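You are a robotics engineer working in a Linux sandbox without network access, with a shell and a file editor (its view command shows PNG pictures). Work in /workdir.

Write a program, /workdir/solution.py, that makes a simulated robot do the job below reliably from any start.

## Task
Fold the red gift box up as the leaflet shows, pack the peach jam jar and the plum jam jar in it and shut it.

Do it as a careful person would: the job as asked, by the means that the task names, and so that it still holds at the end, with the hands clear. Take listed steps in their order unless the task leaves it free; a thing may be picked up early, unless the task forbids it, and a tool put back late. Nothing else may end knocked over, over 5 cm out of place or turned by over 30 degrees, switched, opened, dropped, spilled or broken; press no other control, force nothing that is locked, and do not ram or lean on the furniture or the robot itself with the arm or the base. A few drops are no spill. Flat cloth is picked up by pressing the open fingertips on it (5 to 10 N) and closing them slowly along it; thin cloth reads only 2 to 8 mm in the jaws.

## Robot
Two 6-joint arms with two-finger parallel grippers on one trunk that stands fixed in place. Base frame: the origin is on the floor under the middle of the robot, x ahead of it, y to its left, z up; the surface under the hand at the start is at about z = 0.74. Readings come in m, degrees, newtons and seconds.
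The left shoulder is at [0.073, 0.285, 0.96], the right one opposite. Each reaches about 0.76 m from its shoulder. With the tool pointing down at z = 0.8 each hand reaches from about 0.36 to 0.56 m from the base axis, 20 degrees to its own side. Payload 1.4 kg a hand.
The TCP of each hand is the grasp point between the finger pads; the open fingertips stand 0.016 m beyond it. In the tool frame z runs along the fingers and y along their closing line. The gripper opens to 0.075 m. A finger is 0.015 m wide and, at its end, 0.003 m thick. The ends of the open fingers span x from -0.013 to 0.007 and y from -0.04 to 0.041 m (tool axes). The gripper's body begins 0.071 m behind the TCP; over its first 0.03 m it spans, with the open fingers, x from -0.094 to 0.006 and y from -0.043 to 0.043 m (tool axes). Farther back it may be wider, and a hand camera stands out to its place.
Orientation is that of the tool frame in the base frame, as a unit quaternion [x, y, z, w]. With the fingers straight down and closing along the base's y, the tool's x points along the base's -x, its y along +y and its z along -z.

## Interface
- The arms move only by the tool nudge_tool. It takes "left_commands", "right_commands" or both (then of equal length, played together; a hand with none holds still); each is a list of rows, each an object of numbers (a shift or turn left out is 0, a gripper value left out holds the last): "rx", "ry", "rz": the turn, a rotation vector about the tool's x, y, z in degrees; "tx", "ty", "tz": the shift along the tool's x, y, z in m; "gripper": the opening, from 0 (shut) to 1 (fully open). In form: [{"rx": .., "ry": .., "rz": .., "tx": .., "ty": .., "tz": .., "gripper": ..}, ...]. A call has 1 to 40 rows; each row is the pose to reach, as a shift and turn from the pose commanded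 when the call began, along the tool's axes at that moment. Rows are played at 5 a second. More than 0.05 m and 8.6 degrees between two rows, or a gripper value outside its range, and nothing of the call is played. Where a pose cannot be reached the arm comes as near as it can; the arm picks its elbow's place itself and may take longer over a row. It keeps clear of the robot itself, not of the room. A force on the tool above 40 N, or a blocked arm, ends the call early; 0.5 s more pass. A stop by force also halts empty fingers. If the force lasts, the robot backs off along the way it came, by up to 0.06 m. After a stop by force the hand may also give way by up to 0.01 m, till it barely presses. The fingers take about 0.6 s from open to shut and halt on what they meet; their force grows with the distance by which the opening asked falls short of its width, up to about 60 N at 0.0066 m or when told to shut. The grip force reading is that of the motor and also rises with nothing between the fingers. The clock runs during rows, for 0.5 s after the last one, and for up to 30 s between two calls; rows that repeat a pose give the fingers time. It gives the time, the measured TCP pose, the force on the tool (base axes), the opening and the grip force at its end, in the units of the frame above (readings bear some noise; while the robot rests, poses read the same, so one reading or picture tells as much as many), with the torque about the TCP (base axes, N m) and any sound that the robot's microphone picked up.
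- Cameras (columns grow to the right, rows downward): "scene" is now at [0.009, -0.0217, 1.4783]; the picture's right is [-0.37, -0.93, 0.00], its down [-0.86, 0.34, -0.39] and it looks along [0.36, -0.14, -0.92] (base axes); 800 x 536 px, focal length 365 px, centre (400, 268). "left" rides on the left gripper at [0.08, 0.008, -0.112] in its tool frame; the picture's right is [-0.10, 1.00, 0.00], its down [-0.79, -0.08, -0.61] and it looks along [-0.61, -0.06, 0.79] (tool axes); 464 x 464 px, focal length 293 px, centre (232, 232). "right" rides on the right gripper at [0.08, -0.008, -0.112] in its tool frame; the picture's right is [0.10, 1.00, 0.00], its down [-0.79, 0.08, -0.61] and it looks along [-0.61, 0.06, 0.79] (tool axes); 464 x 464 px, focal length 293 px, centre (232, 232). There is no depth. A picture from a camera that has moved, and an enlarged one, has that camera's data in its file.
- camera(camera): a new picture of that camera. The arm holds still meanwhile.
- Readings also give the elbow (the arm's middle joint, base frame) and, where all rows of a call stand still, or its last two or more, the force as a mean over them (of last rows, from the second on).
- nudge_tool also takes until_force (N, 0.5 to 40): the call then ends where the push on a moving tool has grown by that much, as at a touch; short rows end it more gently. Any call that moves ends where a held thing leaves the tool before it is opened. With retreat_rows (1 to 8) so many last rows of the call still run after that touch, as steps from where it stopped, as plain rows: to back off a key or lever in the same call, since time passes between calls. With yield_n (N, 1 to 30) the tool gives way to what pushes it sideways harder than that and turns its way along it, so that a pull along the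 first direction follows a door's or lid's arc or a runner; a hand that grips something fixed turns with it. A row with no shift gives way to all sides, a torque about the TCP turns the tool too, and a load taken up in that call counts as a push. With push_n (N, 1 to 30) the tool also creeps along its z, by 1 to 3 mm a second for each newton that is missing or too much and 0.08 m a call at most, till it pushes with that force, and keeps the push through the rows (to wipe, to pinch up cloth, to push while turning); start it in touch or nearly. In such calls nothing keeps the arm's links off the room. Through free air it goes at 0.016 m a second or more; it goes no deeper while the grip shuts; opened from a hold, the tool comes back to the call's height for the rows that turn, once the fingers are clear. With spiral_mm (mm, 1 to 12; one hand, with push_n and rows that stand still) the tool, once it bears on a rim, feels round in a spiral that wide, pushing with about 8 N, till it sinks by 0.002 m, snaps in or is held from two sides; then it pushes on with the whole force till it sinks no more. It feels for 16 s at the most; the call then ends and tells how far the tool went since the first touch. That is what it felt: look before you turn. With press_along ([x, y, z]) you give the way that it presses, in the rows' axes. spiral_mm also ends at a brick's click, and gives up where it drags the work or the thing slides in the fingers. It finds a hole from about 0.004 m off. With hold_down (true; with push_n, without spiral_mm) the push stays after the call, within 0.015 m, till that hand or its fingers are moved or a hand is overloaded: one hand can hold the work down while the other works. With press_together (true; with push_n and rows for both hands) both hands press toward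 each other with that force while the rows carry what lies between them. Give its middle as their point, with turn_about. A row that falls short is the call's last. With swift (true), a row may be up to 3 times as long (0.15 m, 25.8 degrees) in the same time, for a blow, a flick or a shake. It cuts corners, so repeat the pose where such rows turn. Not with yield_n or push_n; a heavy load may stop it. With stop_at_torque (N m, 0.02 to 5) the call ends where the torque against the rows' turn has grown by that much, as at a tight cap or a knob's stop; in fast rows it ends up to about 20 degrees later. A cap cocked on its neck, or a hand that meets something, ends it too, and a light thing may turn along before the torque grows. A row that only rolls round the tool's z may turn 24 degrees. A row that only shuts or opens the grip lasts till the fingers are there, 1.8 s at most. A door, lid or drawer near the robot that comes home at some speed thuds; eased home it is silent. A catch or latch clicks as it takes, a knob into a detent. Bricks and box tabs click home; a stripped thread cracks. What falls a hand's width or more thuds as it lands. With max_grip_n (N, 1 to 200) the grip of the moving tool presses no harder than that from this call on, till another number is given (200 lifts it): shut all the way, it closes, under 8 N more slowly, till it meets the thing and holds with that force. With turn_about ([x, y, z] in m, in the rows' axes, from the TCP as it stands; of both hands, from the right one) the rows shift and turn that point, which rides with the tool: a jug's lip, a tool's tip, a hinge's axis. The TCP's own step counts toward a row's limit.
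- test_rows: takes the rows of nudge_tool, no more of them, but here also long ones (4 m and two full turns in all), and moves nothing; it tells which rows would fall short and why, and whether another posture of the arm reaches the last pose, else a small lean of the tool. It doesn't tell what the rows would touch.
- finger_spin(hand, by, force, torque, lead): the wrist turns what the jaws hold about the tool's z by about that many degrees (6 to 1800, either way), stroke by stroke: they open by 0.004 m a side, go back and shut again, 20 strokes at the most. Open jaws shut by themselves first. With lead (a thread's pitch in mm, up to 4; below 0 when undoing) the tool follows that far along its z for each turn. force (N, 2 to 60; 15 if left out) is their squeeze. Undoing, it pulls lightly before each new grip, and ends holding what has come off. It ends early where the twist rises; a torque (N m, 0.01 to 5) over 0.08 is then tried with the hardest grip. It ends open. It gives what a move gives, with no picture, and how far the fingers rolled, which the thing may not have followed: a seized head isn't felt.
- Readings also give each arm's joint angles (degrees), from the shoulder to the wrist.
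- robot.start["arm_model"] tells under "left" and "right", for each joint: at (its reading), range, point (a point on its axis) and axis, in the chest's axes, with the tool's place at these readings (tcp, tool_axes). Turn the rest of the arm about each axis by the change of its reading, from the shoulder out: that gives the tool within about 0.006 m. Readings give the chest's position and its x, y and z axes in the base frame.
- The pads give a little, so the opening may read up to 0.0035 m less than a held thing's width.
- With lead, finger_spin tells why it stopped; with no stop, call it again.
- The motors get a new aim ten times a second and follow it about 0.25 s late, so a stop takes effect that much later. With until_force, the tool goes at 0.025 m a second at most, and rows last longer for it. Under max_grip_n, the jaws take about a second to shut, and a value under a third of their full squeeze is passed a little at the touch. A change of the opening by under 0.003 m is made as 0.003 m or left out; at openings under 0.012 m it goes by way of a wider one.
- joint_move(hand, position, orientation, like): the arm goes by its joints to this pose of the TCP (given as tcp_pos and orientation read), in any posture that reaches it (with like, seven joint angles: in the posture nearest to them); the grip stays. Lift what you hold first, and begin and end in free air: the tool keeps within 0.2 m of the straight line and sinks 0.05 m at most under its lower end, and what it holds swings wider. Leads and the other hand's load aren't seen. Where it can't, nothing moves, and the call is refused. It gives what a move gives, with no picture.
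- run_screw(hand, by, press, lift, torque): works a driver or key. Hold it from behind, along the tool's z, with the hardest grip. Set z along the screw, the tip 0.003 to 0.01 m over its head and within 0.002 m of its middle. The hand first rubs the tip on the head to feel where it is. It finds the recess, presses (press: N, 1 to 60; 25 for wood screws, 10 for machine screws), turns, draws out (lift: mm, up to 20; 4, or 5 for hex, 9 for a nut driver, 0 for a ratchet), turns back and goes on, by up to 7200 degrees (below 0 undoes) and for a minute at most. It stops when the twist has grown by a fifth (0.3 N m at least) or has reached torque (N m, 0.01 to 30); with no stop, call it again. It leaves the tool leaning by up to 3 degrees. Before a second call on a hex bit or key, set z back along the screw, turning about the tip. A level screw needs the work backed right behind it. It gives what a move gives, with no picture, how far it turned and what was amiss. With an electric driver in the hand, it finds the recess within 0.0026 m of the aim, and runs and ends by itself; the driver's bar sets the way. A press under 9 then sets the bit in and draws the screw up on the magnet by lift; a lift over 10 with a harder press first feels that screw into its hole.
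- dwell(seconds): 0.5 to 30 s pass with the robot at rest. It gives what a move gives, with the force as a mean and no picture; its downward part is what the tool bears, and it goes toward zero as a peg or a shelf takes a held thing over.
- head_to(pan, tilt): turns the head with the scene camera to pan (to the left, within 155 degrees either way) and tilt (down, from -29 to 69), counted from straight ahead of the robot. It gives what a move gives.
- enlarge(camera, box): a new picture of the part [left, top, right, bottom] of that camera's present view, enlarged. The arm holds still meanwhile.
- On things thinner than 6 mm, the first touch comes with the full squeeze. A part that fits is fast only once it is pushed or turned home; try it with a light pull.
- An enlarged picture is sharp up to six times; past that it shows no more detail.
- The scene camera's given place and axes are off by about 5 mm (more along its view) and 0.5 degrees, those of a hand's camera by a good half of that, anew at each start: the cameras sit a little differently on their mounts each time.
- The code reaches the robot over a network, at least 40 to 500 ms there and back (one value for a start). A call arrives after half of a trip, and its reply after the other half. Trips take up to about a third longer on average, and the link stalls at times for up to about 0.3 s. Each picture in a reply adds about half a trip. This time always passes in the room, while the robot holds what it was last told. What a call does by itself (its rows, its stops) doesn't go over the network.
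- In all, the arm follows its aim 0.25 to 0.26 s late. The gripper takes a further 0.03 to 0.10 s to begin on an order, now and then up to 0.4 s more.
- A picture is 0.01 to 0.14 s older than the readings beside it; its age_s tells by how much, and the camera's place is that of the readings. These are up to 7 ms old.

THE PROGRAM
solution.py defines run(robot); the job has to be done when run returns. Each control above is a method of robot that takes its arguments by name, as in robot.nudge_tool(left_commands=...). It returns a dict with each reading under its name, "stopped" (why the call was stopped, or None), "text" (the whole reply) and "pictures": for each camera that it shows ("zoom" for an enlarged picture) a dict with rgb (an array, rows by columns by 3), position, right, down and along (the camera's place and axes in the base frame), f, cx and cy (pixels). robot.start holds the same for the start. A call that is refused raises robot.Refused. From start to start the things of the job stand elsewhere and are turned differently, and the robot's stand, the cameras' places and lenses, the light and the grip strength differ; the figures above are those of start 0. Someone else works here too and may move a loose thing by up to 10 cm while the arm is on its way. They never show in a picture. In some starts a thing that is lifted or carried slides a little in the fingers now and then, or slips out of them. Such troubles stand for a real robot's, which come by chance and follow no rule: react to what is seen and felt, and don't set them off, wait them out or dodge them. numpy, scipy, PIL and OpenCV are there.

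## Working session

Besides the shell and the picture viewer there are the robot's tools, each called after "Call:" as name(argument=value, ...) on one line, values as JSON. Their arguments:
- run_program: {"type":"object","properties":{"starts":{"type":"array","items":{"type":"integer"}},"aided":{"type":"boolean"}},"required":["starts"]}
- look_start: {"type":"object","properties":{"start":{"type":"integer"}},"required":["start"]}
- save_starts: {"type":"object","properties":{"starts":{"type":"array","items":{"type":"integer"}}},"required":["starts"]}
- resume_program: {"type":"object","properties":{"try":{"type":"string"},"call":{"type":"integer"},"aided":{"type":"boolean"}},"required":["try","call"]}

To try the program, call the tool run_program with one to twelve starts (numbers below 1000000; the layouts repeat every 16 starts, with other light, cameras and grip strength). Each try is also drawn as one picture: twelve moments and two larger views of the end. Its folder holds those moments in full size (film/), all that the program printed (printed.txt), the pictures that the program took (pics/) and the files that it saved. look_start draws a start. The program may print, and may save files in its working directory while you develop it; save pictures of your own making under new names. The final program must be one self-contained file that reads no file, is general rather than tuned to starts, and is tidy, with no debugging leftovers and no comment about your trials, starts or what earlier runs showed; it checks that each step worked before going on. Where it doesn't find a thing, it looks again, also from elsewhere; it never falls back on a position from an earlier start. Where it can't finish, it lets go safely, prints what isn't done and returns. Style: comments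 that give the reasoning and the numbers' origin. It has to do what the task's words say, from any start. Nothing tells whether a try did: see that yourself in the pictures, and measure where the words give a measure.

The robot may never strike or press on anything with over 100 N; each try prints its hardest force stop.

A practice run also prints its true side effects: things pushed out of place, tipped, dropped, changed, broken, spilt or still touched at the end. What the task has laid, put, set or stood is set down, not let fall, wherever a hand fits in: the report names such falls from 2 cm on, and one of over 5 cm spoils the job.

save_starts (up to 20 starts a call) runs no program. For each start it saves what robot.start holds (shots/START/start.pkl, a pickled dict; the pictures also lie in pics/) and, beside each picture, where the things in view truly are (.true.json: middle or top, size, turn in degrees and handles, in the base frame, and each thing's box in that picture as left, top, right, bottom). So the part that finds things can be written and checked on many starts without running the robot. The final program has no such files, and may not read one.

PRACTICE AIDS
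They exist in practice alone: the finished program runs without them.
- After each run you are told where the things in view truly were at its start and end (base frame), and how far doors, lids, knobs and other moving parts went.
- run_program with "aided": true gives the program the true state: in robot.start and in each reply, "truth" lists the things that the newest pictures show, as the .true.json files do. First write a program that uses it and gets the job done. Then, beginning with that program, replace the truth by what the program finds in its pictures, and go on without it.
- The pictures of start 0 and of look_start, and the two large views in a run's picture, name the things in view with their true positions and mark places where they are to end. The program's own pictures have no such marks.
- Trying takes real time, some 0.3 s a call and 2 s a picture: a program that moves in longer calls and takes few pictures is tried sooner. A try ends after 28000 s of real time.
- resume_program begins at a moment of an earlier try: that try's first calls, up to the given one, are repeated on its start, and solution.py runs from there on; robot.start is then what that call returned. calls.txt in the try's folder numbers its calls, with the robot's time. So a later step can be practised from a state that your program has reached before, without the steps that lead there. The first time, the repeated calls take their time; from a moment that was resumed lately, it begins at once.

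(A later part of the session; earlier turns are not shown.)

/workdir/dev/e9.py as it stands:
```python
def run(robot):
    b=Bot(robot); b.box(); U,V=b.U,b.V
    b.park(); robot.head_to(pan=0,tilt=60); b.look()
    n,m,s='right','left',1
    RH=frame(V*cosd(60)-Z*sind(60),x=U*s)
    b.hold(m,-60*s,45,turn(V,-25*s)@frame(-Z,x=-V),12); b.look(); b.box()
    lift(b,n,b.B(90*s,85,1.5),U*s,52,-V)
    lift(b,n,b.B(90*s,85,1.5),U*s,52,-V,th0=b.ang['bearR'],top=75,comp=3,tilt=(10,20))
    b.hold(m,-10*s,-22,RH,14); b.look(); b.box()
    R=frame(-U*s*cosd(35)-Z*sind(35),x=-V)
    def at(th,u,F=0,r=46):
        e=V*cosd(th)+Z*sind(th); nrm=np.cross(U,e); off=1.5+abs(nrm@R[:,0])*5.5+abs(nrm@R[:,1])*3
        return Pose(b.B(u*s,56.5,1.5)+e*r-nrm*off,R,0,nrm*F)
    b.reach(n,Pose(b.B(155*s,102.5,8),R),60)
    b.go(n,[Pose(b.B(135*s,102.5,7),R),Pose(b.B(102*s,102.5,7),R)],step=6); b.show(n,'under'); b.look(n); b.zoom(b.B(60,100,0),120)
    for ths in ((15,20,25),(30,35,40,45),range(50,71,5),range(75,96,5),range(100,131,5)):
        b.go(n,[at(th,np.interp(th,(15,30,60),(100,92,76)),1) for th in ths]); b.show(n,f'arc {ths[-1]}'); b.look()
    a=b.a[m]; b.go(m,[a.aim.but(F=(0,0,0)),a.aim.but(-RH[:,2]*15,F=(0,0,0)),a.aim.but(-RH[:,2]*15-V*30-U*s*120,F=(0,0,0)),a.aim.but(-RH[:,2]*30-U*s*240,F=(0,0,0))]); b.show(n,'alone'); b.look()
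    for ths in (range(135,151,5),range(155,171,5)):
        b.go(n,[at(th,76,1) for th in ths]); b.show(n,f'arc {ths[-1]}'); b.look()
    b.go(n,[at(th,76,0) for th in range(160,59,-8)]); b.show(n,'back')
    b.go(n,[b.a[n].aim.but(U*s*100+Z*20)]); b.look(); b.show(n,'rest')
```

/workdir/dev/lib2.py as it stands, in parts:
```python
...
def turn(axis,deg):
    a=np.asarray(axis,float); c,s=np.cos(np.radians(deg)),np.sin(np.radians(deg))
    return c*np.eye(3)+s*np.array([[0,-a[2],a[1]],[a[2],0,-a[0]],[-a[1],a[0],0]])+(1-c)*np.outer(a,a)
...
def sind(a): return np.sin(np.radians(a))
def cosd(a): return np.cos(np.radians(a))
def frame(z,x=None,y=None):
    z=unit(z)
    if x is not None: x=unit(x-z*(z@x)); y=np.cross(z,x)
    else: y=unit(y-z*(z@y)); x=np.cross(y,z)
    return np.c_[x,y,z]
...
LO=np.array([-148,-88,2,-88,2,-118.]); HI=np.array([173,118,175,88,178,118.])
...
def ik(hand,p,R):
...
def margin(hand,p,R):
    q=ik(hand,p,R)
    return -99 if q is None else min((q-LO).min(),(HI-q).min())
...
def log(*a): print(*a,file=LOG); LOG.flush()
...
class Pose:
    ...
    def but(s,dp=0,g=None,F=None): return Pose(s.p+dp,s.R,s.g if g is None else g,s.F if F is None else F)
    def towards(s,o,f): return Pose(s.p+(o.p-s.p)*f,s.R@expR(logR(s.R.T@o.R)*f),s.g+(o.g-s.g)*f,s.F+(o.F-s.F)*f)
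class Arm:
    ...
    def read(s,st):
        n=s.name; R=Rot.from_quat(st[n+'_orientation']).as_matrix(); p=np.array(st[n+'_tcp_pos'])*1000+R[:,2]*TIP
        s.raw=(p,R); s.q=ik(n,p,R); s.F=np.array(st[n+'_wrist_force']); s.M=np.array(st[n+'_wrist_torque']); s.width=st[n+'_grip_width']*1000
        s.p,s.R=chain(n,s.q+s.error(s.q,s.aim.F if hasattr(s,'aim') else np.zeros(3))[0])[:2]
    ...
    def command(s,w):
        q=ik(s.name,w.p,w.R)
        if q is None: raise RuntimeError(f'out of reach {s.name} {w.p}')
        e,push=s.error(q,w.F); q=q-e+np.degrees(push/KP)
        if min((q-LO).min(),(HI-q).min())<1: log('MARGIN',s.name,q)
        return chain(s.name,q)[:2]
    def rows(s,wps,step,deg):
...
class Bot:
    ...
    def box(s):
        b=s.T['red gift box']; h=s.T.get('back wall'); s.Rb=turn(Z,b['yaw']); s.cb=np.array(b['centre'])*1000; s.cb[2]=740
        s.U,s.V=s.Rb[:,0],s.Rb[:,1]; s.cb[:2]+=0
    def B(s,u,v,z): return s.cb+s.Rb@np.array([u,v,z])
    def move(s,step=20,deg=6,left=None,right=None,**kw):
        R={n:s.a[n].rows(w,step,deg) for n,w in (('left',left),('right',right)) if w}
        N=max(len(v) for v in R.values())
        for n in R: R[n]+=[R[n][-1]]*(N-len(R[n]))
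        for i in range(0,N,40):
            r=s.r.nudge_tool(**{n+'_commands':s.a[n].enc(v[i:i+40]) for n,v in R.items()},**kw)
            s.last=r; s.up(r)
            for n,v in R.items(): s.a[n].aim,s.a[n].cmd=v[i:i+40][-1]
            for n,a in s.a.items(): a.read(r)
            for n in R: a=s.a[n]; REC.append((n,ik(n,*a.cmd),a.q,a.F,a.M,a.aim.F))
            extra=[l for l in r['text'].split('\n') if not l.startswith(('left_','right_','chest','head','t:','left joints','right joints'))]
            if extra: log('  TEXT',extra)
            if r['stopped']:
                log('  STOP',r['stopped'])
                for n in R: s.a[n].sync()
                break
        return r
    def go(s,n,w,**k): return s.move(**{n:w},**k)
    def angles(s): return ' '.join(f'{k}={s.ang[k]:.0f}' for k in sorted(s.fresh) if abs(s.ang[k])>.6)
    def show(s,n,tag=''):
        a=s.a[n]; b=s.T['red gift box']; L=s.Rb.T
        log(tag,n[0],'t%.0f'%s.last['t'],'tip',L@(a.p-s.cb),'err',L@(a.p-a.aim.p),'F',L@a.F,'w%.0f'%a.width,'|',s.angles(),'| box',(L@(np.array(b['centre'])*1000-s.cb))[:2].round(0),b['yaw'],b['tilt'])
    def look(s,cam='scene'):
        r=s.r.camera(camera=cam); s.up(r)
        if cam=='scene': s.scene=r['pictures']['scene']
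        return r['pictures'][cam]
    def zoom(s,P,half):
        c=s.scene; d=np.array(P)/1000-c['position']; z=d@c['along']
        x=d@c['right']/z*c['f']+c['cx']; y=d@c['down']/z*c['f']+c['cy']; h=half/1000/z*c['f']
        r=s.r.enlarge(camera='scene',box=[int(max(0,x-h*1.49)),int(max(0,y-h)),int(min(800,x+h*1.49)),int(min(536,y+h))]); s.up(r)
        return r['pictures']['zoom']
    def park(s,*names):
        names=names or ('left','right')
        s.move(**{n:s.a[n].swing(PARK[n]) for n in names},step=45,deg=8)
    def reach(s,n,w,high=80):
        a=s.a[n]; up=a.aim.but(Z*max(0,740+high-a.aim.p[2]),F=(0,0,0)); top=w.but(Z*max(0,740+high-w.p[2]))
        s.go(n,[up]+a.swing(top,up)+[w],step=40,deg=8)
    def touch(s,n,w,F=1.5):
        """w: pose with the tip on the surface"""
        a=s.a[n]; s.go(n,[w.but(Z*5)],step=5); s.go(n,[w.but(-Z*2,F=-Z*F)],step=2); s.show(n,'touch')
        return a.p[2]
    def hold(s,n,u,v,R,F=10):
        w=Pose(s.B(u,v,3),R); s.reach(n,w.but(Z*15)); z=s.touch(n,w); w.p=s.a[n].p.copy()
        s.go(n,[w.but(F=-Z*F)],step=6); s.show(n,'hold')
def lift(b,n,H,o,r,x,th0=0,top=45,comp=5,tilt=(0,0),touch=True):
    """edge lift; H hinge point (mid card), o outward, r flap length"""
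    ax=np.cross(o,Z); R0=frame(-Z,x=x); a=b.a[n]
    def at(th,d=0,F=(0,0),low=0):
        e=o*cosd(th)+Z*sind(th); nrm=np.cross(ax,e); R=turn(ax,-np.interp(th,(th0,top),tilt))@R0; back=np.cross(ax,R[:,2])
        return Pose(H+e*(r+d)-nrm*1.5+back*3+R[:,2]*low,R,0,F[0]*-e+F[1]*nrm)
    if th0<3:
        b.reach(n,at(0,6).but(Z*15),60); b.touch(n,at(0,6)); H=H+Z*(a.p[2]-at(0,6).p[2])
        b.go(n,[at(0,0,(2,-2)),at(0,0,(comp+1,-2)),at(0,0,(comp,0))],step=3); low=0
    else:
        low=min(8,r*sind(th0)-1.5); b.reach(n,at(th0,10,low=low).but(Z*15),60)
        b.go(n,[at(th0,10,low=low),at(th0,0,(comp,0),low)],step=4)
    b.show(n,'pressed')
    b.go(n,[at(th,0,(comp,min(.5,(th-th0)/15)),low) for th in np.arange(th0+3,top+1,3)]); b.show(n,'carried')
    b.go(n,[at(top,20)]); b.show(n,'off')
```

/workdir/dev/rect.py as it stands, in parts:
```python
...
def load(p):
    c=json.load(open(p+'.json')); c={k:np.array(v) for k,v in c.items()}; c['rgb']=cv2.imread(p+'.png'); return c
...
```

Call:
run_program(starts=[2], aided=true)

```text
start 2: the program ran to its end; ended at 83 s after 46 calls; force stops 0; side effects: none; picture: runs/013_start2/film.png
truly, at the start (base frame, m): red gift box middle [0.408, -0.059, 0.741], turned -94.0 degrees; peach jam jar middle [0.488, 0.273, 0.761], turned -65.0 degrees; red gift box inside top [0.412, -0.059, 0.743], turned -94.0 degrees; plum jam jar middle [0.243, -0.339, 0.761], turned -74.0 degrees; red gift box right front ear middle [0.312, -0.168, 0.741], turned to -0.0 degrees (shut 90.0, open 0.0); red gift box right wall top middle [0.397, -0.223, 0.741], turned to 0.0 degrees (shut 90.0, open 0.0); red gift box right inner wall middle [0.395, -0.26, 0.741], turned to 0.0 degrees (shut 90.0, open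 0.0); red gift box right outer wall middle [0.4, -0.186, 0.741], turned to -0.0 degrees (shut 90.0, open 0.0); red gift box right back ear middle [0.489, -0.179, 0.741], turned to 0.0 degrees (shut 90.0, open 0.0); red gift box front wall middle [0.318, -0.053, 0.741], turned to 0.0 degrees (shut 90.0, open 0.0); red gift box back wall middle [0.498, -0.064, 0.741], turned to -0.0 degrees (shut 90.0, open 0.0); red gift box right lid wing middle [0.58, -0.177, 0.741], turned to 0.0 degrees (shut 90.0, open 0.0); red gift box left front ear middle [0.326, 0.062, 0.741], turned to -0.0 degrees (shut 90.0, open 0.0); red gift box lid middle [0.587, -0.07, 0.741], turned to -0.0 degrees (shut 90.0, open 0.0); red gift box left outer wall middle [0.416, 0.069, 0.741], turned to -0.0 degrees (shut 90.0, open 0.0); red gift box left back ear middle [0.504, 0.051, 0.741], turned to 0.0 degrees (shut 90.0, open 0.0)
truly, at the end (base frame, m): red gift box middle [0.384, 0.007, 0.742], turned -94.0 degrees; peach jam jar middle [0.488, 0.273, 0.761], turned -65.0 degrees; red gift box inside top [0.388, 0.007, 0.743], turned -94.0 degrees; plum jam jar middle [0.243, -0.339, 0.761], turned -74.0 degrees; red gift box right inner wall middle [0.37, -0.194, 0.742], turned to 0.0 degrees (shut 90.0, open 0.0); red gift box right back ear middle [0.465, -0.111, 0.754], turned to 28.6 degrees (shut 90.0, open 0.0); red gift box right wall top middle [0.372, -0.157, 0.742], turned to 0.0 degrees (shut 90.0, open 0.0); red gift box left inner wall middle [0.399, 0.208, 0.744], turned to 1.0 degrees (shut 90.0, open 0.0); red gift box left wall top middle [0.397, 0.172, 0.742], turned to 1.1 degrees (shut 90.0, open 0.0); red gift box right lid wing middle [0.556, -0.113, 0.742],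 turned to 0.0 degrees (shut 90.0, open 0.0); red gift box left outer wall middle [0.394, 0.135, 0.742], turned to 0.4 degrees (shut 90.0, open 0.0); red gift box left back ear middle [0.482, 0.116, 0.742], turned to 0.5 degrees (shut 90.0, open 0.0); red gift box right outer wall middle [0.375, -0.12, 0.742], turned to -0.0 degrees (shut 90.0, open 0.0); red gift box left front ear middle [0.304, 0.129, 0.742], turned to 0.8 degrees (shut 90.0, open 0.0); red gift box left lid wing middle [0.571, 0.101, 0.742], turned to 0.2 degrees (shut 90.0, open 0.0); red gift box back wall middle [0.475, 0.001, 0.742], turned to -0.0 degrees (shut 90.0, open 0.0)
truly, parts that move: red gift box right front ear turns from 90 (shut) to 0 (open) degrees: -0 at the start, -0 to -0 on the way, 0 at the end; red gift box right wall top turns from 90 (shut) to 0 (open) degrees: 0 at the start, 0 to 0 on the way, 0 at the end; red gift box right inner wall turns from 90 (shut) to 0 (open) degrees: 0 at the start, 0 to 0 on the way, 0 at the end; red gift box right outer wall turns from 90 (shut) to 0 (open) degrees: -0 at the start, -0 to -0 on the way, -0 at the end; red gift box right back ear turns from 90 (shut) to 0 (open) degrees: 0 at the start, 0 to 59.3 on the way, 28.6 at the end; red gift box front wall turns from 90 (shut) to 0 (open) degrees: 0 at the start, 0 to 0 on the way, 0 at the end; red gift box back wall turns from 90 (shut) to 0 (open) degrees: -0 at the start, -0 to -0 on the way, -0 at the end; red gift box right lid wing turns from 90 (shut) to 0 (open) degrees: 0 at the start, 0 to 0 on the way, 0 at the end
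```

```bash
cd /workdir; cut -c1-200 $(ls -d runs/* | tail -1)/log.txt | uniq
```

```text
touch l t13 tip [-61.4  45.    3.3] err [-1.4 -0.   2.3] F [ 0.2 -0.7  1. ] w0 |  | box [0. 0.] -94.0 0
hold l t15 tip [-61.6  46.8   4. ] err [-0.2  1.8  0.7] F [ 0.8  1.8 12.4] w0 |  | box [0. 0.] -94.0 0
touch r t22 tip [151.4  85.8  -1.8] err [0.4 0.8 0.2] F [ 0.2 -1.8  3.3] w0 |  | box [0. 0.] -94.0 0
pressed r t26 tip [145.3  84.5  -1.4] err [ 0.3 -0.5  0.3] F [ 4.1  1.4 -0.6] w0 |  | box [0. 0.] -94.0 0
carried r t30 tip [135.5  85.2  29.4] err [ 4.7  0.2 -6. ] F [3.9 0.6 1.5] w0 | bearR=35 | box [-1. -0.] -93.0 0
off r t31 tip [145.3  84.8  46.3] err [ 0.3 -0.2 -3.3] F [ 0.3 -1.4 -0.2] w0 | bearR=12 | box [-1. -0.] -93.0 0
pressed r t36 tip [143.9  85.1   4.1] err [1.2 0.1 1.5] F [ 2.4 -3.5  1.3] w0 | bearR=10 | box [-1. -0.] -93.0 0
carried r t41 tip [118.4  85.   38.4] err [13.6  0.  -4.5] F [2.2 0.5 1.3] w0 | bearR=59 | box [-1. -0.] -93.0 0
off r t42 tip [113.3  85.3  67.2] err [ 0.4  0.3 -2.5] F [ 0.1  3.3 -0.6] w0 | bearR=28 | box [-1. -0.] -93.0 0
MARGIN left [ 48.1  32.  103.9  23.6 104.8 119.2]
MARGIN left [ 48.9  31.  105.7  22.4 106.4 123.1]
MARGIN left [ 49.8  30.1 107.5  21.1 108.  126.9]
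MARGIN left [ 50.7  29.1 109.4  19.9 109.5 130.8]
MARGIN left [ 50.7  38.  112.5   8.  109.5 130.8]
MARGIN left [ 50.7  33.2 111.3  13.8 109.5 130.8]
MARGIN left [ 50.7  38.  112.5   8.  109.5 130.8]
  TEXT ['left hand out of reach, approached as far as the arm can: row 30 (row 30: joint 6 at its end (1 is at the shoulder); short by 0.004 m and 4.0 degrees)']
MARGIN left [ 50.7  39.6 112.6   6.2 109.5 130.8]
MARGIN left [ 50.7  38.5 112.5   7.4 109.5 130.8]
MARGIN left [ 50.7  39.  112.6   6.8 109.5 130.8]
MARGIN left [ 50.7  39.6 112.6   6.2 109.5 130.8]
MARGIN left [ 50.7  41.3 113.1   6.1 109.2 130.6]
MARGIN left [ 50.7  39.7 112.7   6.2 109.5 130.8]
MARGIN left [ 50.7  39.9 112.7   6.2 109.5 130.7]
MARGIN left [ 50.7  40.1 112.8   6.2 109.4 130.7]
MARGIN left [ 50.7  40.2 112.8   6.2 109.4 130.7]
MARGIN left [ 50.7  40.4 112.9   6.1 109.4 130.7]
MARGIN left [ 50.7  40.6 112.9   6.1 109.4 130.7]
MARGIN left [ 50.7  40.8 113.    6.1 109.3 130.6]
MARGIN left [ 50.7  40.9 113.    6.1 109.3 130.6]
MARGIN left [ 50.7  41.1 113.    6.1 109.3 130.6]
MARGIN left [ 50.7  41.3 113.1   6.1 109.2 130.6]
touch l t52 tip [-15.3 -20.7  52.1] err [-5.3  1.3 51.1] F [-0.6 -0.3  0.6] w0 | bearR=28 | box [-2. -1.] -93.0 0
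MARGIN left [ 50.   37.1 115.8  24.7 106.5 128.3]
MARGIN left [ 50.6  41.  113.3   7.3 109.  130.4]
MARGIN left [ 50.6  40.7 113.5   8.5 108.9 130.3]
MARGIN left [ 50.5  40.4 113.8   9.7 108.7 130.1]
MARGIN left [ 50.5  40.1 114.   10.9 108.5 130. ]
MARGIN left [ 50.4  39.8 114.2  12.2 108.3 129.8]
MARGIN left [ 50.4  39.5 114.4  13.4 108.1 129.7]
MARGIN left [ 50.4  39.2 114.6  14.6 107.9 129.5]
MARGIN left [ 50.3  38.9 114.7  15.9 107.7 129.4]
MARGIN left [ 50.3  38.7 114.9  17.1 107.6 129.2]
MARGIN left [ 50.2  38.4 115.1  18.4 107.4 129.1]
MARGIN left [ 50.2  38.1 115.2  19.6 107.2 128.9]
MARGIN left [ 50.1  37.9 115.4  20.9 107.  128.8]
MARGIN left [ 50.1  37.6 115.5  22.1 106.8 128.6]
MARGIN left [ 50.   37.4 115.7  23.4 106.6 128.5]
MARGIN left [ 50.   37.1 115.8  24.7 106.5 128.3]
hold l t56 tip [-80.7 -69.8  48. ] err [-65.5 -49.   -4.1] F [-1.3 -1.4  0. ] w0 | bearR=28 | box [-2. -1.] -93.0 0
under r t61 tip [104.3 101.2   3.9] err [ 2.3 -1.3 -3.1] F [ 0.1 -1.2  0.9] w0 | bearR=31 | box [-13.  -3.] -92.0 0
arc 25 r t63 tip [96.2 98.7 14.1] err [ 0.8 -2.1 -1.4] F [ 0.7  1.5 -1.2] w0 | bearR=36 outerL=1 | box [-19.  -5.] -92.0 1
arc 45 r t64 tip [85.1 90.1 27.2] err [ 0.5 -3.9 -1.8] F [ 0.5 -0.2 -0.5] w0 | bearR=37 outerL=2 | box [-29. -12.] -93.0 4
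arc 70 r t66 tip [76.1 73.8 39.3] err [-0.3 -5.5 -2.8] F [-0.1  0.4 -0.1] w0 | bearR=38 outerL=3 topL=1 | box [-40. -23.] -95.0 6
arc 95 r t68 tip [76.9 54.5 43.4] err [ 0.9 -5.2 -4.6] F [ 0.5  1.8 -0.5] w0 | bearR=38 outerL=3 topL=1 | box [-44. -36.] -98.0 6
arc 130 r t70 tip [77.8 27.1 34.5] err [ 2.2 -5.4 -7. ] F [ 1.5 -0.1 -0.3] w0 | bearR=38 outerL=2 topL=1 | box [-52. -55.] -102.0 5
MARGIN left [ 50.   32.3 112.1  13.7 109.3 130.1]
MARGIN left [ 50.   36.3 115.2  22.9 106.9 128.6]
MARGIN left [ 50.   35.5 114.6  21.  107.4 128.9]
MARGIN left [ 50.   34.7 114.   19.2 107.9 129.2]
MARGIN left [ 50.   33.9 113.3  17.4 108.3 129.5]
MARGIN left [ 50.   33.1 112.7  15.5 108.8 129.8]
MARGIN left [ 50.   32.3 112.1  13.7 109.3 130.1]
MARGIN left [ 50.8  29.6 112.7  16.1 109.6 130.9]
MARGIN left [ 38.2  11.8 140.5   2.3 104.6 118.7]
MARGIN left [ 49.5  27.  117.2  13.8 109.1 129.6]
MARGIN left [ 48.   24.3 121.5  11.6 108.5 128.1]
MARGIN left [ 46.4  21.8 125.7   9.5 107.9 126.5]
MARGIN left [ 44.6  19.2 129.6   7.5 107.2 124.8]
MARGIN left [ 42.7  16.7 133.4   5.7 106.4 122.9]
MARGIN left [ 40.6  14.2 137.    3.9 105.6 120.9]
MARGIN left [ 38.2  11.8 140.5   2.3 104.6 118.7]
alone r t75 tip [77.7 27.  34.5] err [ 2.1 -5.5 -7. ] F [-0.1  1.3 -0.5] w0 | bearR=38 innerL=1 outerL=2 topL=1 | box [-52. -55.] -102.0 5
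arc 150 r t76 tip [78.5 17.4 25.2] err [ 3.1 -2.4 -4.8] F [0.1 0.4 0. ] w0 | bearR=37 innerL=1 outerL=1 topL=1 | box [-57. -60.] -103.0 3
arc 170 r t78 tip [77.8 11.7 11.3] err [ 2.6 -0.3 -3. ] F [ 0.6 -0.6  0.4] w0 | bearR=35 innerL=1 topL=1 | box [-60. -63.] -104.0 0
back r t81 tip [76.8 83.3 38.8] err [ 0.3 -0.1 -0.7] F [-0.1 -0.7  0.3] w0 | bearR=29 innerL=1 topL=1 | box [-63. -26.] -94.0 0
rest r t83 tip [176.7  82.5  61.7] err [0.3 0.8 2.2] F [-0.2  1.4 -0.4] w0 | bearR=29 fearL=1 innerL=1 topL=1 | box [-63. -26.] -94.0 0
```

```bash
cd /workdir; python3 - <<'EOF'
s=open('dev/lib2.py').read()
s=s.replace("        if min((q-LO).min(),(HI-q).min())<1: log('MARGIN',s.name,q)\n","")
s=s.replace("        N=max(len(v) for v in R.values())\n","""        N=max(len(v) for v in R.values())
        for n in R:
            k=min(R[n],key=lambda x:margin(n,*x[1]))
            if margin(n,*k[1])<(5 if DRY else 1): log('MARGIN',n,ik(n,*k[1]),s.Rb.T@(k[0].p-s.cb))
        if DRY:
            for n in R: a=s.a[n]; a.aim,a.cmd=R[n][-1]; a.p,a.R=a.aim.p.copy(),a.aim.R
            return s.last
""")
s=s.replace("REC=[]","REC=[]; DRY=False")
s=s.replace("    def show(s,n,tag=''):\n","    def show(s,n,tag=''):\n        if DRY: return log(tag,n,ik(n,*s.a[n].cmd))\n")
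open('dev/lib2.py','w').write(s)
s=open('dev/e9.py').read()
s=s.replace("RH=frame(V*cosd(60)-Z*sind(60),x=U*s)","RH=frame(V*cosd(60)-Z*sind(60),x=-U*s)").replace("b.hold(m,-10*s,-22,RH,14)","b.hold(m,-25*s,-22,RH,14)")
open('dev/e9.py','w').write(s)
EOF
cat > dev/dry.py <<'EOF'
import sys,pickle,json,os,collections,numpy as np
src=open('/workdir/solution.py').read(); os.chdir('/tmp'); G={}; exec(compile(src,'solution.py','exec'),G); G['DRY']=True
st=pickle.load(open('/workdir/shots/2/start.pkl','rb')); st['truth']=json.load(open('/workdir/shots/2/pics/000_scene.true.json'))['things']
if len(sys.argv)>1:
    x,y,a=map(float,sys.argv[1:4]); st['truth'][0].update(centre=[x/1000,y/1000,.741],yaw=a)
class R:
    start=st
    def __getattr__(s,k): return lambda **kw: dict(st,truth=[],pictures=collections.defaultdict(lambda:st['pictures']['scene']))
G['run'](R()); print(open('/tmp/log.txt').read())
EOF
cat dev/lib2.py dev/e9.py > solution.py; python3 dev/dry.py
```

```text
touch left [26.6 64.  63.3 42.9 65.8 22.7]
hold left [26.6 67.8 65.4 43.1 71.3 21.6]
touch right [10.7 58.3 70.3 50.  90.4 11.8]
pressed right [13.  58.  69.  48.7 85.  13.8]
carried right [14.3 56.4 65.7 54.7 86.4 15.1]
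off right [11.4 53.5 66.1 58.8 90.3 12.5]
touch right [ 6.9 56.7 74.4 45.8 80.8  8.1]
pressed right [ 8.6 56.3 73.6 45.3 77.3  9.7]
carried right [ 8.8 52.6 72.7 49.2 70.6 10.3]
off right [ 7.8 49.9 71.  53.4 70.6  9.6]
touch left [ 57.2  50.1  94.2  17.7 110.9 -42.4]
hold left [ 57.2  54.3  96.7  21.1 103.8 -40.8]
under right [-1.6 66.7 69.7 39.7 35.2  0.7]
arc 25 right [-0.7 64.7 71.4 39.2 34.4  2.4]
arc 45 right [ 0.7 61.2 75.5 37.1 34.6  4.7]
arc 70 right [ 1.9 56.4 82.4 33.9 35.   6.6]
arc 95 right [ 2.1 52.1 90.  30.5 35.4  6.8]
arc 130 right [ 2.4 48.7 99.5 23.9 36.   7.3]
alone right [ 2.4 48.7 99.5 23.9 36.   7.3]
arc 150 right [  2.6  48.5 103.6  19.4  36.3   7.6]
arc 170 right [  2.6  50.  105.7  15.1  36.5   7.7]
back right [ 1.7 57.5 80.5 33.4 35.5  6.4]
rest right [-10.8  60.4  69.5  59.3  35.9 -15.1]
```

Call:
run_program(starts=[2], aided=true)

```text
start 2: the program ran to its end; ended at 80 s after 46 calls; force stops 0; side effects: none; picture: runs/014_start2/film.png
truly, at the start (base frame, m): red gift box middle [0.408, -0.059, 0.741], turned -94.0 degrees; peach jam jar middle [0.488, 0.273, 0.761], turned -65.0 degrees; red gift box inside top [0.412, -0.059, 0.743], turned -94.0 degrees; plum jam jar middle [0.243, -0.339, 0.761], turned -74.0 degrees; red gift box right front ear middle [0.312, -0.168, 0.741], turned to -0.0 degrees (shut 90.0, open 0.0); red gift box right wall top middle [0.397, -0.223, 0.741], turned to 0.0 degrees (shut 90.0, open 0.0); red gift box right inner wall middle [0.395, -0.26, 0.741], turned to 0.0 degrees (shut 90.0, open 0.0); red gift box right outer wall middle [0.4, -0.186, 0.741], turned to -0.0 degrees (shut 90.0, open 0.0); red gift box right back ear middle [0.489, -0.179, 0.741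], turned to 0.0 degrees (shut 90.0, open 0.0); red gift box front wall middle [0.318, -0.053, 0.741], turned to 0.0 degrees (shut 90.0, open 0.0); red gift box back wall middle [0.498, -0.064, 0.741], turned to -0.0 degrees (shut 90.0, open 0.0); red gift box right lid wing middle [0.58, -0.177, 0.741], turned to 0.0 degrees (shut 90.0, open 0.0); red gift box left front ear middle [0.326, 0.062, 0.741], turned to -0.0 degrees (shut 90.0, open 0.0); red gift box lid middle [0.587, -0.07, 0.741], turned to -0.0 degrees (shut 90.0, open 0.0); red gift box left outer wall middle [0.416, 0.069, 0.741], turned to -0.0 degrees (shut 90.0, open 0.0); red gift box left back ear middle [0.504, 0.051, 0.741], turned to 0.0 degrees (shut 90.0, open 0.0)
truly, at the end (base frame, m): red gift box middle [0.409, -0.054, 0.742], turned -92.0 degrees; peach jam jar middle [0.488, 0.273, 0.761], turned -65.0 degrees; red gift box inside top [0.413, -0.054, 0.743], turned -92.0 degrees; plum jam jar middle [0.243, -0.339, 0.761], turned -74.0 degrees; red gift box left inner wall middle [0.417, 0.148, 0.742], turned to -0.0 degrees (shut 90.0, open 0.0); red gift box right back ear middle [0.494, -0.161, 0.763], turned to 57.7 degrees (shut 90.0, open 0.0); red gift box right inner wall middle [0.402, -0.255, 0.742], turned to -0.0 degrees (shut 90.0, open 0.0); red gift box left wall top middle [0.415, 0.111, 0.742], turned to -0.0 degrees (shut 90.0, open 0.0); red gift box right wall top middle [0.403, -0.219, 0.742], turned to -0.0 degrees (shut 90.0, open 0.0); red gift box right outer wall middle [0.404, -0.181, 0.742], turned to 0.0 degrees (shut 90.0, open 0.0); red gift box right lid wing middle [0.584, -0.168, 0.742], turned to 0.0 degrees (shut 90.0, open 0.0); red gift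 box left outer wall middle [0.414, 0.073, 0.742], turned to 0.0 degrees (shut 90.0, open 0.0); red gift box left front ear middle [0.324, 0.064, 0.742], turned to 0.0 degrees (shut 90.0, open 0.0); red gift box left back ear middle [0.502, 0.058, 0.742], turned to 0.0 degrees (shut 90.0, open 0.0); red gift box right front ear middle [0.316, -0.166, 0.742], turned to 0.0 degrees (shut 90.0, open 0.0); red gift box back wall middle [0.5, -0.057, 0.742], turned to -0.0 degrees (shut 90.0, open 0.0)
truly, parts that move: red gift box right front ear turns from 90 (shut) to 0 (open) degrees: -0 at the start, -0 to -0 on the way, 0 at the end; red gift box right wall top turns from 90 (shut) to 0 (open) degrees: 0 at the start, 0 to 0 on the way, -0 at the end; red gift box right inner wall turns from 90 (shut) to 0 (open) degrees: 0 at the start, 0 to 0 on the way, -0 at the end; red gift box right outer wall turns from 90 (shut) to 0 (open) degrees: -0 at the start, -0 to -0 on the way, 0 at the end; red gift box right back ear turns from 90 (shut) to 0 (open) degrees: 0 at the start, 0 to 109.4 on the way, 57.7 at the end; red gift box front wall turns from 90 (shut) to 0 (open) degrees: 0 at the start, 0 to 0 on the way, 0 at the end; red gift box back wall turns from 90 (shut) to 0 (open) degrees: -0 at the start, -0 to 5.5 on the way, -0 at the end; red gift box right lid wing turns from 90 (shut) to 0 (open) degrees: 0 at the start, 0 to 0 on the way, 0 at the end
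```

```bash
cd /workdir; cut -c1-200 $(ls -d runs/* | tail -1)/log.txt | uniq | tail -n +9
```

```text
off r t42 tip [117.1  86.   66.5] err [ 4.2  1.  -3.1] F [-0.1 -0.  -0.4] w0 | bearR=24 | box [-1. -0.] -93.0 0
touch l t50 tip [-25.1 -23.    5.9] err [-0.1 -1.   4.9] F [-0.7 -0.5  4.2] w0 | bearR=24 | box [-2. -1.] -93.0 0
hold l t53 tip [-20.8 -23.    6.9] err [ 4.3 -0.   1. ] F [-1.   0.1 14.5] w0 | bearR=24 | box [-2. -1.] -93.0 0
under r t59 tip [106.2 101.6   3.4] err [ 4.2 -0.9 -3.6] F [ 1.1  1.3 -0.6] w0 | bearR=44 | box [0. 0.] -93.0 0
arc 25 r t60 tip [102.3 100.7   9.2] err [ 6.9 -0.  -6.2] F [ 3.3  2.6 -2.7] w0 | back=3 bearR=49 | box [0. 0.] -93.0 0
arc 45 r t62 tip [99.6 99.3 14.5] err [ 14.9   5.2 -14.5] F [ 3.3  2.  -3.1] w0 | back=6 bearR=61 | box [0. 0.] -93.0 0
arc 70 r t64 tip [80.2 75.7 37.8] err [ 3.8 -3.6 -4.4] F [1.5 1.1 0.1] w0 | bearR=109 | box [0. 0.] -93.0 0
arc 95 r t65 tip [80.2 55.7 42.3] err [ 4.1 -4.  -5.7] F [0.6 0.2 0.4] w0 | bearR=108 | box [0. 0.] -93.0 0
arc 130 r t68 tip [78.  27.6 35.2] err [ 2.4 -4.9 -6.2] F [0.1 0.7 0.2] w0 | bearR=83 | box [0. 0.] -93.0 0
alone r t72 tip [77.8 27.3 35.4] err [ 2.2 -5.2 -6. ] F [ 0.5 -0.3  0.5] w0 | bearR=71 | box [-2.  1.] -92.0 0
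arc 150 r t74 tip [78.1 17.1 25.8] err [ 2.7 -2.8 -4.2] F [ 0.7 -0.3  0.4] w0 | bearR=59 | box [-2.  2.] -92.0 0
arc 170 r t75 tip [76.8 11.9 12. ] err [ 1.6 -0.2 -2.3] F [-1.   1.1  0.9] w0 | bearR=58 | box [-3.  2.] -92.0 0
back r t78 tip [75.8 82.7 39.3] err [-0.6 -0.7 -0.2] F [ 0.4 -1.4  0.3] w0 | bearR=58 | box [-3.  2.] -92.0 0
rest r t80 tip [175.8  82.4  61.8] err [-0.7  0.8  2.3] F [-0.6 -0.7  0.9] w0 | bearR=58 | box [-3.  2.] -92.0 0
```

```bash
cd /workdir; cat > dev/e10.py <<'EOF'
def run(robot):
    b=Bot(robot); b.box(); U,V=b.U,b.V
    b.park(); robot.head_to(pan=0,tilt=60); b.look()
    n,m,s='right','left',1
    b.hold(m,-70*s,20,turn(V,-35*s)@frame(-Z,x=-V),16); b.look(); b.box()
    H=b.B(35*s,-56.5,1.5)
    lift(b,n,H,-V,68,U*s,comp=5,top=45)
    lift(b,n,H,-V,68,U*s,th0=b.ang['front'] if not DRY else 10,top=85,comp=3,tilt=(10,20))
    b.look(); b.box(); H=b.B(35*s,-56.5,1.5)
    def at(th,F=0,r=56,gap=0):
        e=-V*cosd(th)+Z*sind(th); nrm=np.cross(-U,e); R=turn(U,np.interp(th,(30,90,130,170),(25,25,15,0)))@frame(-Z,x=U*s)
        return Pose(H+e*r-nrm*(1.5+gap+3*abs(nrm@R[:,1])),R,0,nrm*F)
    th0=b.ang['front'] if not DRY else 30
    b.reach(n,at(th0,0,75,12),90)
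    b.go(n,[at(th0,0,62,12)]+[at(th,2,np.interp(th,(30,80),(66,56))) for th in np.arange(th0,91,5)]); b.show(n,'90')
    for th in range(100,171,10):
        b.go(n,[at(th-5,3),at(th,3)]); b.show(n,f'arc {th}')
        if th in(120,150,170): b.zoom(b.B(0,-50,20),130)
    for F in (5,7): b.go(n,[at(170,F)]); b.show(n,f'F {F}')
    b.go(n,[at(th,0) for th in range(160,59,-8)]); b.show(n,'back')
    b.go(n,[b.a[n].aim.but(Z*60)]); b.look(); b.show(n,'rest')
EOF
cat dev/lib2.py dev/e10.py > solution.py; python3 dev/dry.py | grep -i -e margin -e error
```

```text
(no output)
```

Call:
run_program(starts=[2], aided=true)

```text
start 2: the program ran to its end; ended at 70 s after 39 calls; force stops 0; side effects: jam box is still touched; picture: runs/015_start2/film.png
truly, at the start (base frame, m): red gift box middle [0.408, -0.059, 0.741], turned -94.0 degrees; peach jam jar middle [0.488, 0.273, 0.761], turned -65.0 degrees; red gift box inside top [0.412, -0.059, 0.743], turned -94.0 degrees; plum jam jar middle [0.243, -0.339, 0.761], turned -74.0 degrees; red gift box right front ear middle [0.312, -0.168, 0.741], turned to -0.0 degrees (shut 90.0, open 0.0); red gift box right wall top middle [0.397, -0.223, 0.741], turned to 0.0 degrees (shut 90.0, open 0.0); red gift box right inner wall middle [0.395, -0.26, 0.741], turned to 0.0 degrees (shut 90.0, open 0.0); red gift box right outer wall middle [0.4, -0.186, 0.741], turned to -0.0 degrees (shut 90.0, open 0.0); red gift box right back ear middle [0.489, -0.179, 0.741], turned to 0.0 degrees (shut 90.0, open 0.0); red gift box front wall middle [0.318, -0.053, 0.741], turned to 0.0 degrees (shut 90.0, open 0.0); red gift box back wall middle [0.498, -0.064, 0.741], turned to -0.0 degrees (shut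 90.0, open 0.0); red gift box right lid wing middle [0.58, -0.177, 0.741], turned to 0.0 degrees (shut 90.0, open 0.0); red gift box left front ear middle [0.326, 0.062, 0.741], turned to -0.0 degrees (shut 90.0, open 0.0); red gift box lid middle [0.587, -0.07, 0.741], turned to -0.0 degrees (shut 90.0, open 0.0); red gift box left outer wall middle [0.416, 0.069, 0.741], turned to -0.0 degrees (shut 90.0, open 0.0); red gift box left back ear middle [0.504, 0.051, 0.741], turned to 0.0 degrees (shut 90.0, open 0.0)
truly, at the end (base frame, m): red gift box middle [0.413, -0.059, 0.741], turned -91.0 degrees; peach jam jar middle [0.488, 0.273, 0.761], turned -65.0 degrees; red gift box inside top [0.417, -0.059, 0.743], turned -91.0 degrees; plum jam jar middle [0.243, -0.339, 0.761], turned -74.0 degrees; red gift box left outer wall middle [0.415, 0.068, 0.742], turned to 0.0 degrees (shut 90.0, open 0.0); red gift box left back ear middle [0.504, 0.054, 0.742], turned to 0.0 degrees (shut 90.0, open 0.0); red gift box left wall top middle [0.416, 0.105, 0.742], turned to -0.0 degrees (shut 90.0, open 0.0); red gift box back wall middle [0.504, -0.061, 0.741], turned to 0.0 degrees (shut 90.0, open 0.0); red gift box left front ear middle [0.326, 0.058, 0.742], turned to 0.0 degrees (shut 90.0, open 0.0); red gift box front wall middle [0.323, -0.058, 0.742], turned to 1.0 degrees (shut 90.0, open 0.0); red gift box left inner wall middle [0.417, 0.142, 0.742], turned to -0.0 degrees (shut 90.0, open 0.0); red gift box right front ear middle [0.321, -0.173, 0.742], turned to 0.0 degrees (shut 90.0, open 0.0); red gift box left lid wing middle [0.594, 0.044, 0.742], turned to 0.0 degrees (shut 90.0, open 0.0); red gift box right outer wall middle [0.41, -0.187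, 0.741], turned to -0.0 degrees (shut 90.0, open 0.0); red gift box lid middle [0.592, -0.063, 0.741], turned to -0.0 degrees (shut 90.0, open 0.0); red gift box right wall top middle [0.409, -0.224, 0.742], turned to 0.0 degrees (shut 90.0, open 0.0)
truly, parts that move: red gift box right front ear turns from 90 (shut) to 0 (open) degrees: -0 at the start, -0 to -0 on the way, 0 at the end; red gift box right wall top turns from 90 (shut) to 0 (open) degrees: 0 at the start, 0 to 0 on the way, 0 at the end; red gift box right inner wall turns from 90 (shut) to 0 (open) degrees: 0 at the start, 0 to 0 on the way, 0 at the end; red gift box right outer wall turns from 90 (shut) to 0 (open) degrees: -0 at the start, -0 to -0 on the way, -0 at the end; red gift box right back ear turns from 90 (shut) to 0 (open) degrees: 0 at the start, 0 to 0 on the way, 0 at the end; red gift box front wall turns from 90 (shut) to 0 (open) degrees: 0 at the start, 0 to 1.1 on the way, 1 at the end; red gift box back wall turns from 90 (shut) to 0 (open) degrees: -0 at the start, -0 to -0 on the way, 0 at the end; red gift box right lid wing turns from 90 (shut) to 0 (open) degrees: 0 at the start, 0 to 0 on the way, 0 at the end
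```

```bash
cd /workdir; cut -c1-200 $(ls -d runs/* | tail -1)/log.txt | uniq
```

```text
touch l t12 tip [-71.2  18.5   3.2] err [-1.2 -1.5  2.2] F [-0.1 -2.3  1.6] w0 |  | box [0. 0.] -94.0 0
hold l t16 tip [-70.1  20.5   4.1] err [1.1 1.9 0.9] F [-0.4  1.1 17.6] w0 |  | box [0. 0.] -94.0 0
touch r t24 tip [  34.9 -132.2    0.6] err [-0.1  1.3  2.6] F [ 0.2 -0.8  3. ] w0 |  | box [0. 0.] -94.0 0
pressed r t29 tip [  40.4 -126.8    0.8] err [5.4 0.7 0.3] F [ 0.5 -3.7  0.6] w0 |  | box [-0.  3.] -92.0 0
carried r t32 tip [ 28.5 -86.3  46.3] err [-6.5 22.4 -2.8] F [0.  0.9 0.3] w0 |  | box [-0.  4.] -92.0 0
off r t34 tip [  36.1 -120.6   62.1] err [ 1.1  2.2 -1.1] F [-0.4  1.3  0.2] w0 |  | box [-0.  4.] -92.0 0
touch r t38 tip [  35.9 -132.8    1.5] err [0.9 0.6 4. ] F [-1.1  0.   3.7] w0 |  | box [-0.  4.] -92.0 0
pressed r t42 tip [  36.7 -125.     1.6] err [1.7 2.4 0.1] F [ 0.8 -1.6  0.1] w0 |  | box [-0.  4.] -92.0 0
carried r t48 tip [ 36.1 -70.2  64.8] err [ 1.1 -2.6 -5.2] F [-1.8  0.5 -0.3] w0 | front=1 | box [-0.  4.] -92.0 0
off r t49 tip [ 36.9 -69.3  86.7] err [ 1.9 -0.8 -3.3] F [ 0.9  0.2 -0.1] w0 | front=1 | box [-0.  4.] -92.0 0
90 r t55 tip [ 32.  -54.7  62.7] err [-2.7  9.9  5.6] F [ 0.7 -0.7  0.2] w0 | front=1 | box [-0.  1.] -91.0 0
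arc 100 r t56 tip [ 32.5 -36.7  64.5] err [-2.7 14.   7.2] F [0.3 0.  0.4] w0 | front=1 | box [-0.  1.] -91.0 0
arc 110 r t57 tip [ 31.7 -28.5  61.1] err [-3.9 12.4  5.6] F [ 0.6 -0.6  0.8] w0 | front=1 | box [-0.  1.] -91.0 0
arc 120 r t58 tip [ 33.6 -20.   55.1] err [-2.3 11.5  3.3] F [0.1 0.2 0.2] w0 | front=1 | box [-0.  1.] -91.0 0
arc 130 r t59 tip [ 34.8 -14.1  47.5] err [-1.4  8.9  1.1] F [-0.2 -1.3  0.1] w0 | front=1 | box [-0.  1.] -91.0 0
arc 140 r t60 tip [35.6 -8.  39.2] err [-0.9  7.5 -0.5] F [ 0.9 -1.6  0.9] w0 | front=1 | box [-0.  1.] -91.0 0
arc 150 r t61 tip [36.1 -3.6 28.7] err [-0.5  5.8 -3.1] F [ 0.7  0.  -0.5] w0 | front=1 | box [-0.  1.] -91.0 0
arc 160 r t62 tip [35.8 -1.3 18.8] err [-1.   3.4 -4.1] F [ 0.7 -2.   0.6] w0 | front=1 | box [-0.  1.] -91.0 0
arc 170 r t63 tip [37.1 -1.4  7.6] err [ 0.2  0.3 -5.7] F [ 1.4 -0.1  0.6] w0 | front=1 | box [-0.  1.] -91.0 0
F 5 r t64 tip [36.8 -2.8  4. ] err [-0.1 -1.1 -9.2] F [ 0.8 -1.   1.1] w0 | front=1 | box [-0.  1.] -91.0 0
F 7 r t65 tip [36.9 -2.2  3.5] err [ 0.  -0.5 -9.7] F [-0.5 -0.4  2.5] w0 | front=1 | box [-0.  1.] -91.0 0
back r t68 tip [ 35.3 -84.9  48.1] err [ 1.3  0.2 -1.7] F [ 0.2 -0.3 -0.4] w0 | front=1 | box [-0.  1.] -91.0 0
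rest r t70 tip [ 36.4 -85.9 106.5] err [ 2.4 -0.9 -3.3] F [-0.1  0.3  0.3] w0 | front=1 | box [-0.  1.] -91.0 0
```

```bash
cd /workdir; python3 - <<'EOF'
s=open('dev/lib2.py').read()
s=s[:s.index('def lift(')]+'''def lift(b,n,H,o,r,x,th0=0,top=45,comp=5,tilt=(0,0),name=None,brace=.8):
    """edge lift; H hinge point (mid card), o outward, r flap length"""
    ax=np.cross(o,Z); R0=frame(-Z,x=x); a=b.a[n]; m='left' if n=='right' else 'right'; h=b.a[m].aim
    def at(th,d=0,F=(0,0),low=0):
        e=o*cosd(th)+Z*sind(th); nrm=np.cross(ax,e); R=turn(ax,-np.interp(th,(th0,top),tilt))@R0; back=np.cross(ax,R[:,2])
        return Pose(H+e*(r+d)-nrm*1.5+back*3+R[:,2]*low,R,0,F[0]*-e+F[1]*nrm)
    def both(ws,k=1,**kw):
        p=a.aim; W=[]
        for w in ws:
            W+=[p.towards(w,(i+1)/k) for i in range(k)]; p=w
        b.move(**{n:W,m:[h.but(F=h.F-o*(w.F@o)*brace) for w in W]},step=45,deg=8)
    if th0<3:
        b.reach(n,at(0,6).but(Z*15),60); b.touch(n,at(0,6)); H=H+Z*(a.p[2]-at(0,6).p[2])
        both([at(0,0,(2,-2)),at(0,0,(comp,-2)),at(0,0,(comp,0))],4); low=0
    else:
        low=min(8,r*sind(th0)-1.5); b.reach(n,at(th0,10,low=low).but(Z*15),60)
        b.go(n,[at(th0,10,low=low)],step=6); both([at(th0,0,(1,0),low),at(th0,0,(comp,0),low)],4)
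    b.show(n,'pressed')
    W=[at(th,0,(comp,min(.5,(th-th0)/15)),low) for th in np.arange(th0+3,top+1,3)]
    if name and not DRY:
        for w in W:
            both([w]); th=b.ang[name]; e=o*cosd(th)+Z*sind(th); d=a.p-at(th,0,low=low).p
            log('    th',th,'along %.1f up %.1f'%(d@e,d@np.cross(ax,e)),'Fc %.1f Fs %.1f'%(a.F@e,-a.F@np.cross(ax,e)))
    else: both(W)
    b.show(n,'carried')
    both([at(top,20)],3); b.show(n,'off')
'''
open('dev/lib2.py','w').write(s)
s=open('dev/e10.py').read()
s=s.replace("b.hold(m,-70*s,20,turn(V,-35*s)@frame(-Z,x=-V),16)","b.hold(m,15*s,30,turn(V,-10*s)@frame(-Z,x=-U*s),18)").replace("b.B(35*s","b.B(25*s").replace("comp=5,top=45","comp=9,top=48,name='front'").replace("top=85,comp=3","top=75,comp=5")
s=s.replace("    b.look(); b.box(); H=b.B","    b.hold(m,-70*s,30,turn(V,-35*s)@frame(-Z,x=-U*s),16)\n    b.look(); b.box(); H=b.B")
open('dev/e10.py','w').write(s)
EOF
cat dev/lib2.py dev/e10.py > solution.py; python3 dev/dry.py | grep -i -e margin -e error
```

```text
Traceback (most recent call last):
  File "/workdir/dev/dry.py", line 9, in <module>
    G['run'](R()); print(open('/tmp/log.txt').read())
    ~~~~~~~~^^^^^
  File "solution.py", line 185, in run
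    b.hold(m,15*s,30,turn(V,-10*s)@frame(-Z,x=-U*s),18); b.look(); b.box()
    ~~~~~~^^^^^^^^^^^^^^^^^^^^^^^^^^^^^^^^^^^^^^^^^^^^^
  File "solution.py", line 153, in hold
    w=Pose(s.B(u,v,3),R); s.reach(n,w.but(Z*15)); z=s.touch(n,w); w.p=s.a[n].p.copy()
                          ~~~~~~~^^^^^^^^^^^^^^^
  File "solution.py", line 147, in reach
    s.go(n,[up]+a.swing(top,up)+[w],step=40,deg=8)
                ~~~~~~~^^^^^^^^
  File "solution.py", line 86, in swing
    a=frm or s.aim; q0=ik(s.name,a.p,a.R); q1=ik(s.name,w.p,w.R); n=int(np.abs(q1-q0).max()/4)+1
                                                                               ~~^~~
TypeError: unsupported operand type(s) for -: 'NoneType' and 'float'
```

Call:
run_program(starts=[2], aided=true)

```text
start 2: the program crashed; ended at 5 s after 3 calls; force stops 0; side effects: none; picture: runs/016_start2/film.png
truly, at the start (base frame, m): red gift box middle [0.408, -0.059, 0.741], turned -94.0 degrees; peach jam jar middle [0.488, 0.273, 0.761], turned -65.0 degrees; red gift box inside top [0.412, -0.059, 0.743], turned -94.0 degrees; plum jam jar middle [0.243, -0.339, 0.761], turned -74.0 degrees; red gift box right front ear middle [0.312, -0.168, 0.741], turned to -0.0 degrees (shut 90.0, open 0.0); red gift box right wall top middle [0.397, -0.223, 0.741], turned to 0.0 degrees (shut 90.0, open 0.0); red gift box right inner wall middle [0.395, -0.26, 0.741], turned to 0.0 degrees (shut 90.0, open 0.0); red gift box right outer wall middle [0.4, -0.186, 0.741], turned to -0.0 degrees (shut 90.0, open 0.0); red gift box right back ear middle [0.489, -0.179, 0.741], turned to 0.0 degrees (shut 90.0, open 0.0); red gift box front wall middle [0.318, -0.053, 0.741], turned to 0.0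 degrees (shut 90.0, open 0.0); red gift box back wall middle [0.498, -0.064, 0.741], turned to -0.0 degrees (shut 90.0, open 0.0); red gift box right lid wing middle [0.58, -0.177, 0.741], turned to 0.0 degrees (shut 90.0, open 0.0); red gift box left front ear middle [0.326, 0.062, 0.741], turned to -0.0 degrees (shut 90.0, open 0.0); red gift box lid middle [0.587, -0.07, 0.741], turned to -0.0 degrees (shut 90.0, open 0.0); red gift box left outer wall middle [0.416, 0.069, 0.741], turned to -0.0 degrees (shut 90.0, open 0.0); red gift box left back ear middle [0.504, 0.051, 0.741], turned to 0.0 degrees (shut 90.0, open 0.0)
truly, at the end (base frame, m): red gift box middle [0.408, -0.059, 0.741], turned -94.0 degrees; peach jam jar middle [0.488, 0.273, 0.761], turned -65.0 degrees; red gift box inside top [0.412, -0.059, 0.743], turned -94.0 degrees; plum jam jar middle [0.243, -0.339, 0.761], turned -74.0 degrees; red gift box right inner wall middle [0.395, -0.26, 0.741], turned to 0.0 degrees (shut 90.0, open 0.0); red gift box right wall top middle [0.397, -0.223, 0.741], turned to 0.0 degrees (shut 90.0, open 0.0); red gift box right front ear middle [0.312, -0.168, 0.741], turned to -0.0 degrees (shut 90.0, open 0.0); red gift box right outer wall middle [0.4, -0.186, 0.741], turned to -0.0 degrees (shut 90.0, open 0.0); red gift box right back ear middle [0.489, -0.179, 0.741], turned to 0.0 degrees (shut 90.0, open 0.0); red gift box left inner wall middle [0.42, 0.143, 0.741], turned to 0.0 degrees (shut 90.0, open 0.0)
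truly, parts that move: red gift box right front ear turns from 90 (shut) to 0 (open) degrees: -0 at the start, -0 to -0 on the way, -0 at the end; red gift box right wall top turns from 90 (shut) to 0 (open) degrees: 0 at the start, 0 to 0 on the way, 0 at the end; red gift box right inner wall turns from 90 (shut) to 0 (open) degrees: 0 at the start, 0 to 0 on the way, 0 at the end; red gift box right outer wall turns from 90 (shut) to 0 (open) degrees: -0 at the start, -0 to -0 on the way, -0 at the end; red gift box right back ear turns from 90 (shut) to 0 (open) degrees: 0 at the start, 0 to 0 on the way, 0 at the end; red gift box front wall turns from 90 (shut) to 0 (open) degrees: 0 at the start, 0 to 0 on the way, 0 at the end; red gift box back wall turns from 90 (shut) to 0 (open) degrees: -0 at the start, -0 to -0 on the way, -0 at the end; red gift box right lid wing turns from 90 (shut) to 0 (open) degrees: 0 at the start, 0 to 0 on the way, 0 at the end
Traceback (most recent call last):
  File "solution.py", line 185, in run
    b.hold(m,15*s,30,turn(V,-10*s)@frame(-Z,x=-U*s),18); b.look(); b.box()
    ~~~~~~^^^^^^^^^^^^^^^^^^^^^^^^^^^^^^^^^^^^^^^^^^^^^
  File "solution.py", line 153, in hold
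    w=Pose(s.B(u,v,3),R); s.reach(n,w.but(Z*15)); z=s.touch(n,w); w.p=s.a[n].p.copy()
                          ~~~~~~~^^^^^^^^^^^^^^^
  File "solution.py", line 147, in reach
    s.go(n,[up]+a.swing(top,up)+[w],step=40,deg=8)
                ~~~~~~~^^^^^^^^
  File "solution.py", line 86, in swing
    a=frm or s.aim; q0=ik(s.name,a.p,a.R); q1=ik(s.name,w.p,w.R); n=int(np.abs(q1-q0).max()/4)+1
                                                                               ~~^~~
TypeError: unsupported operand type(s) for -: 'NoneType' and 'float'
```

```bash
cd /workdir; cut -c1-200 $(ls -d runs/* | tail -1)/log.txt | uniq
```

```text
(no output)
```

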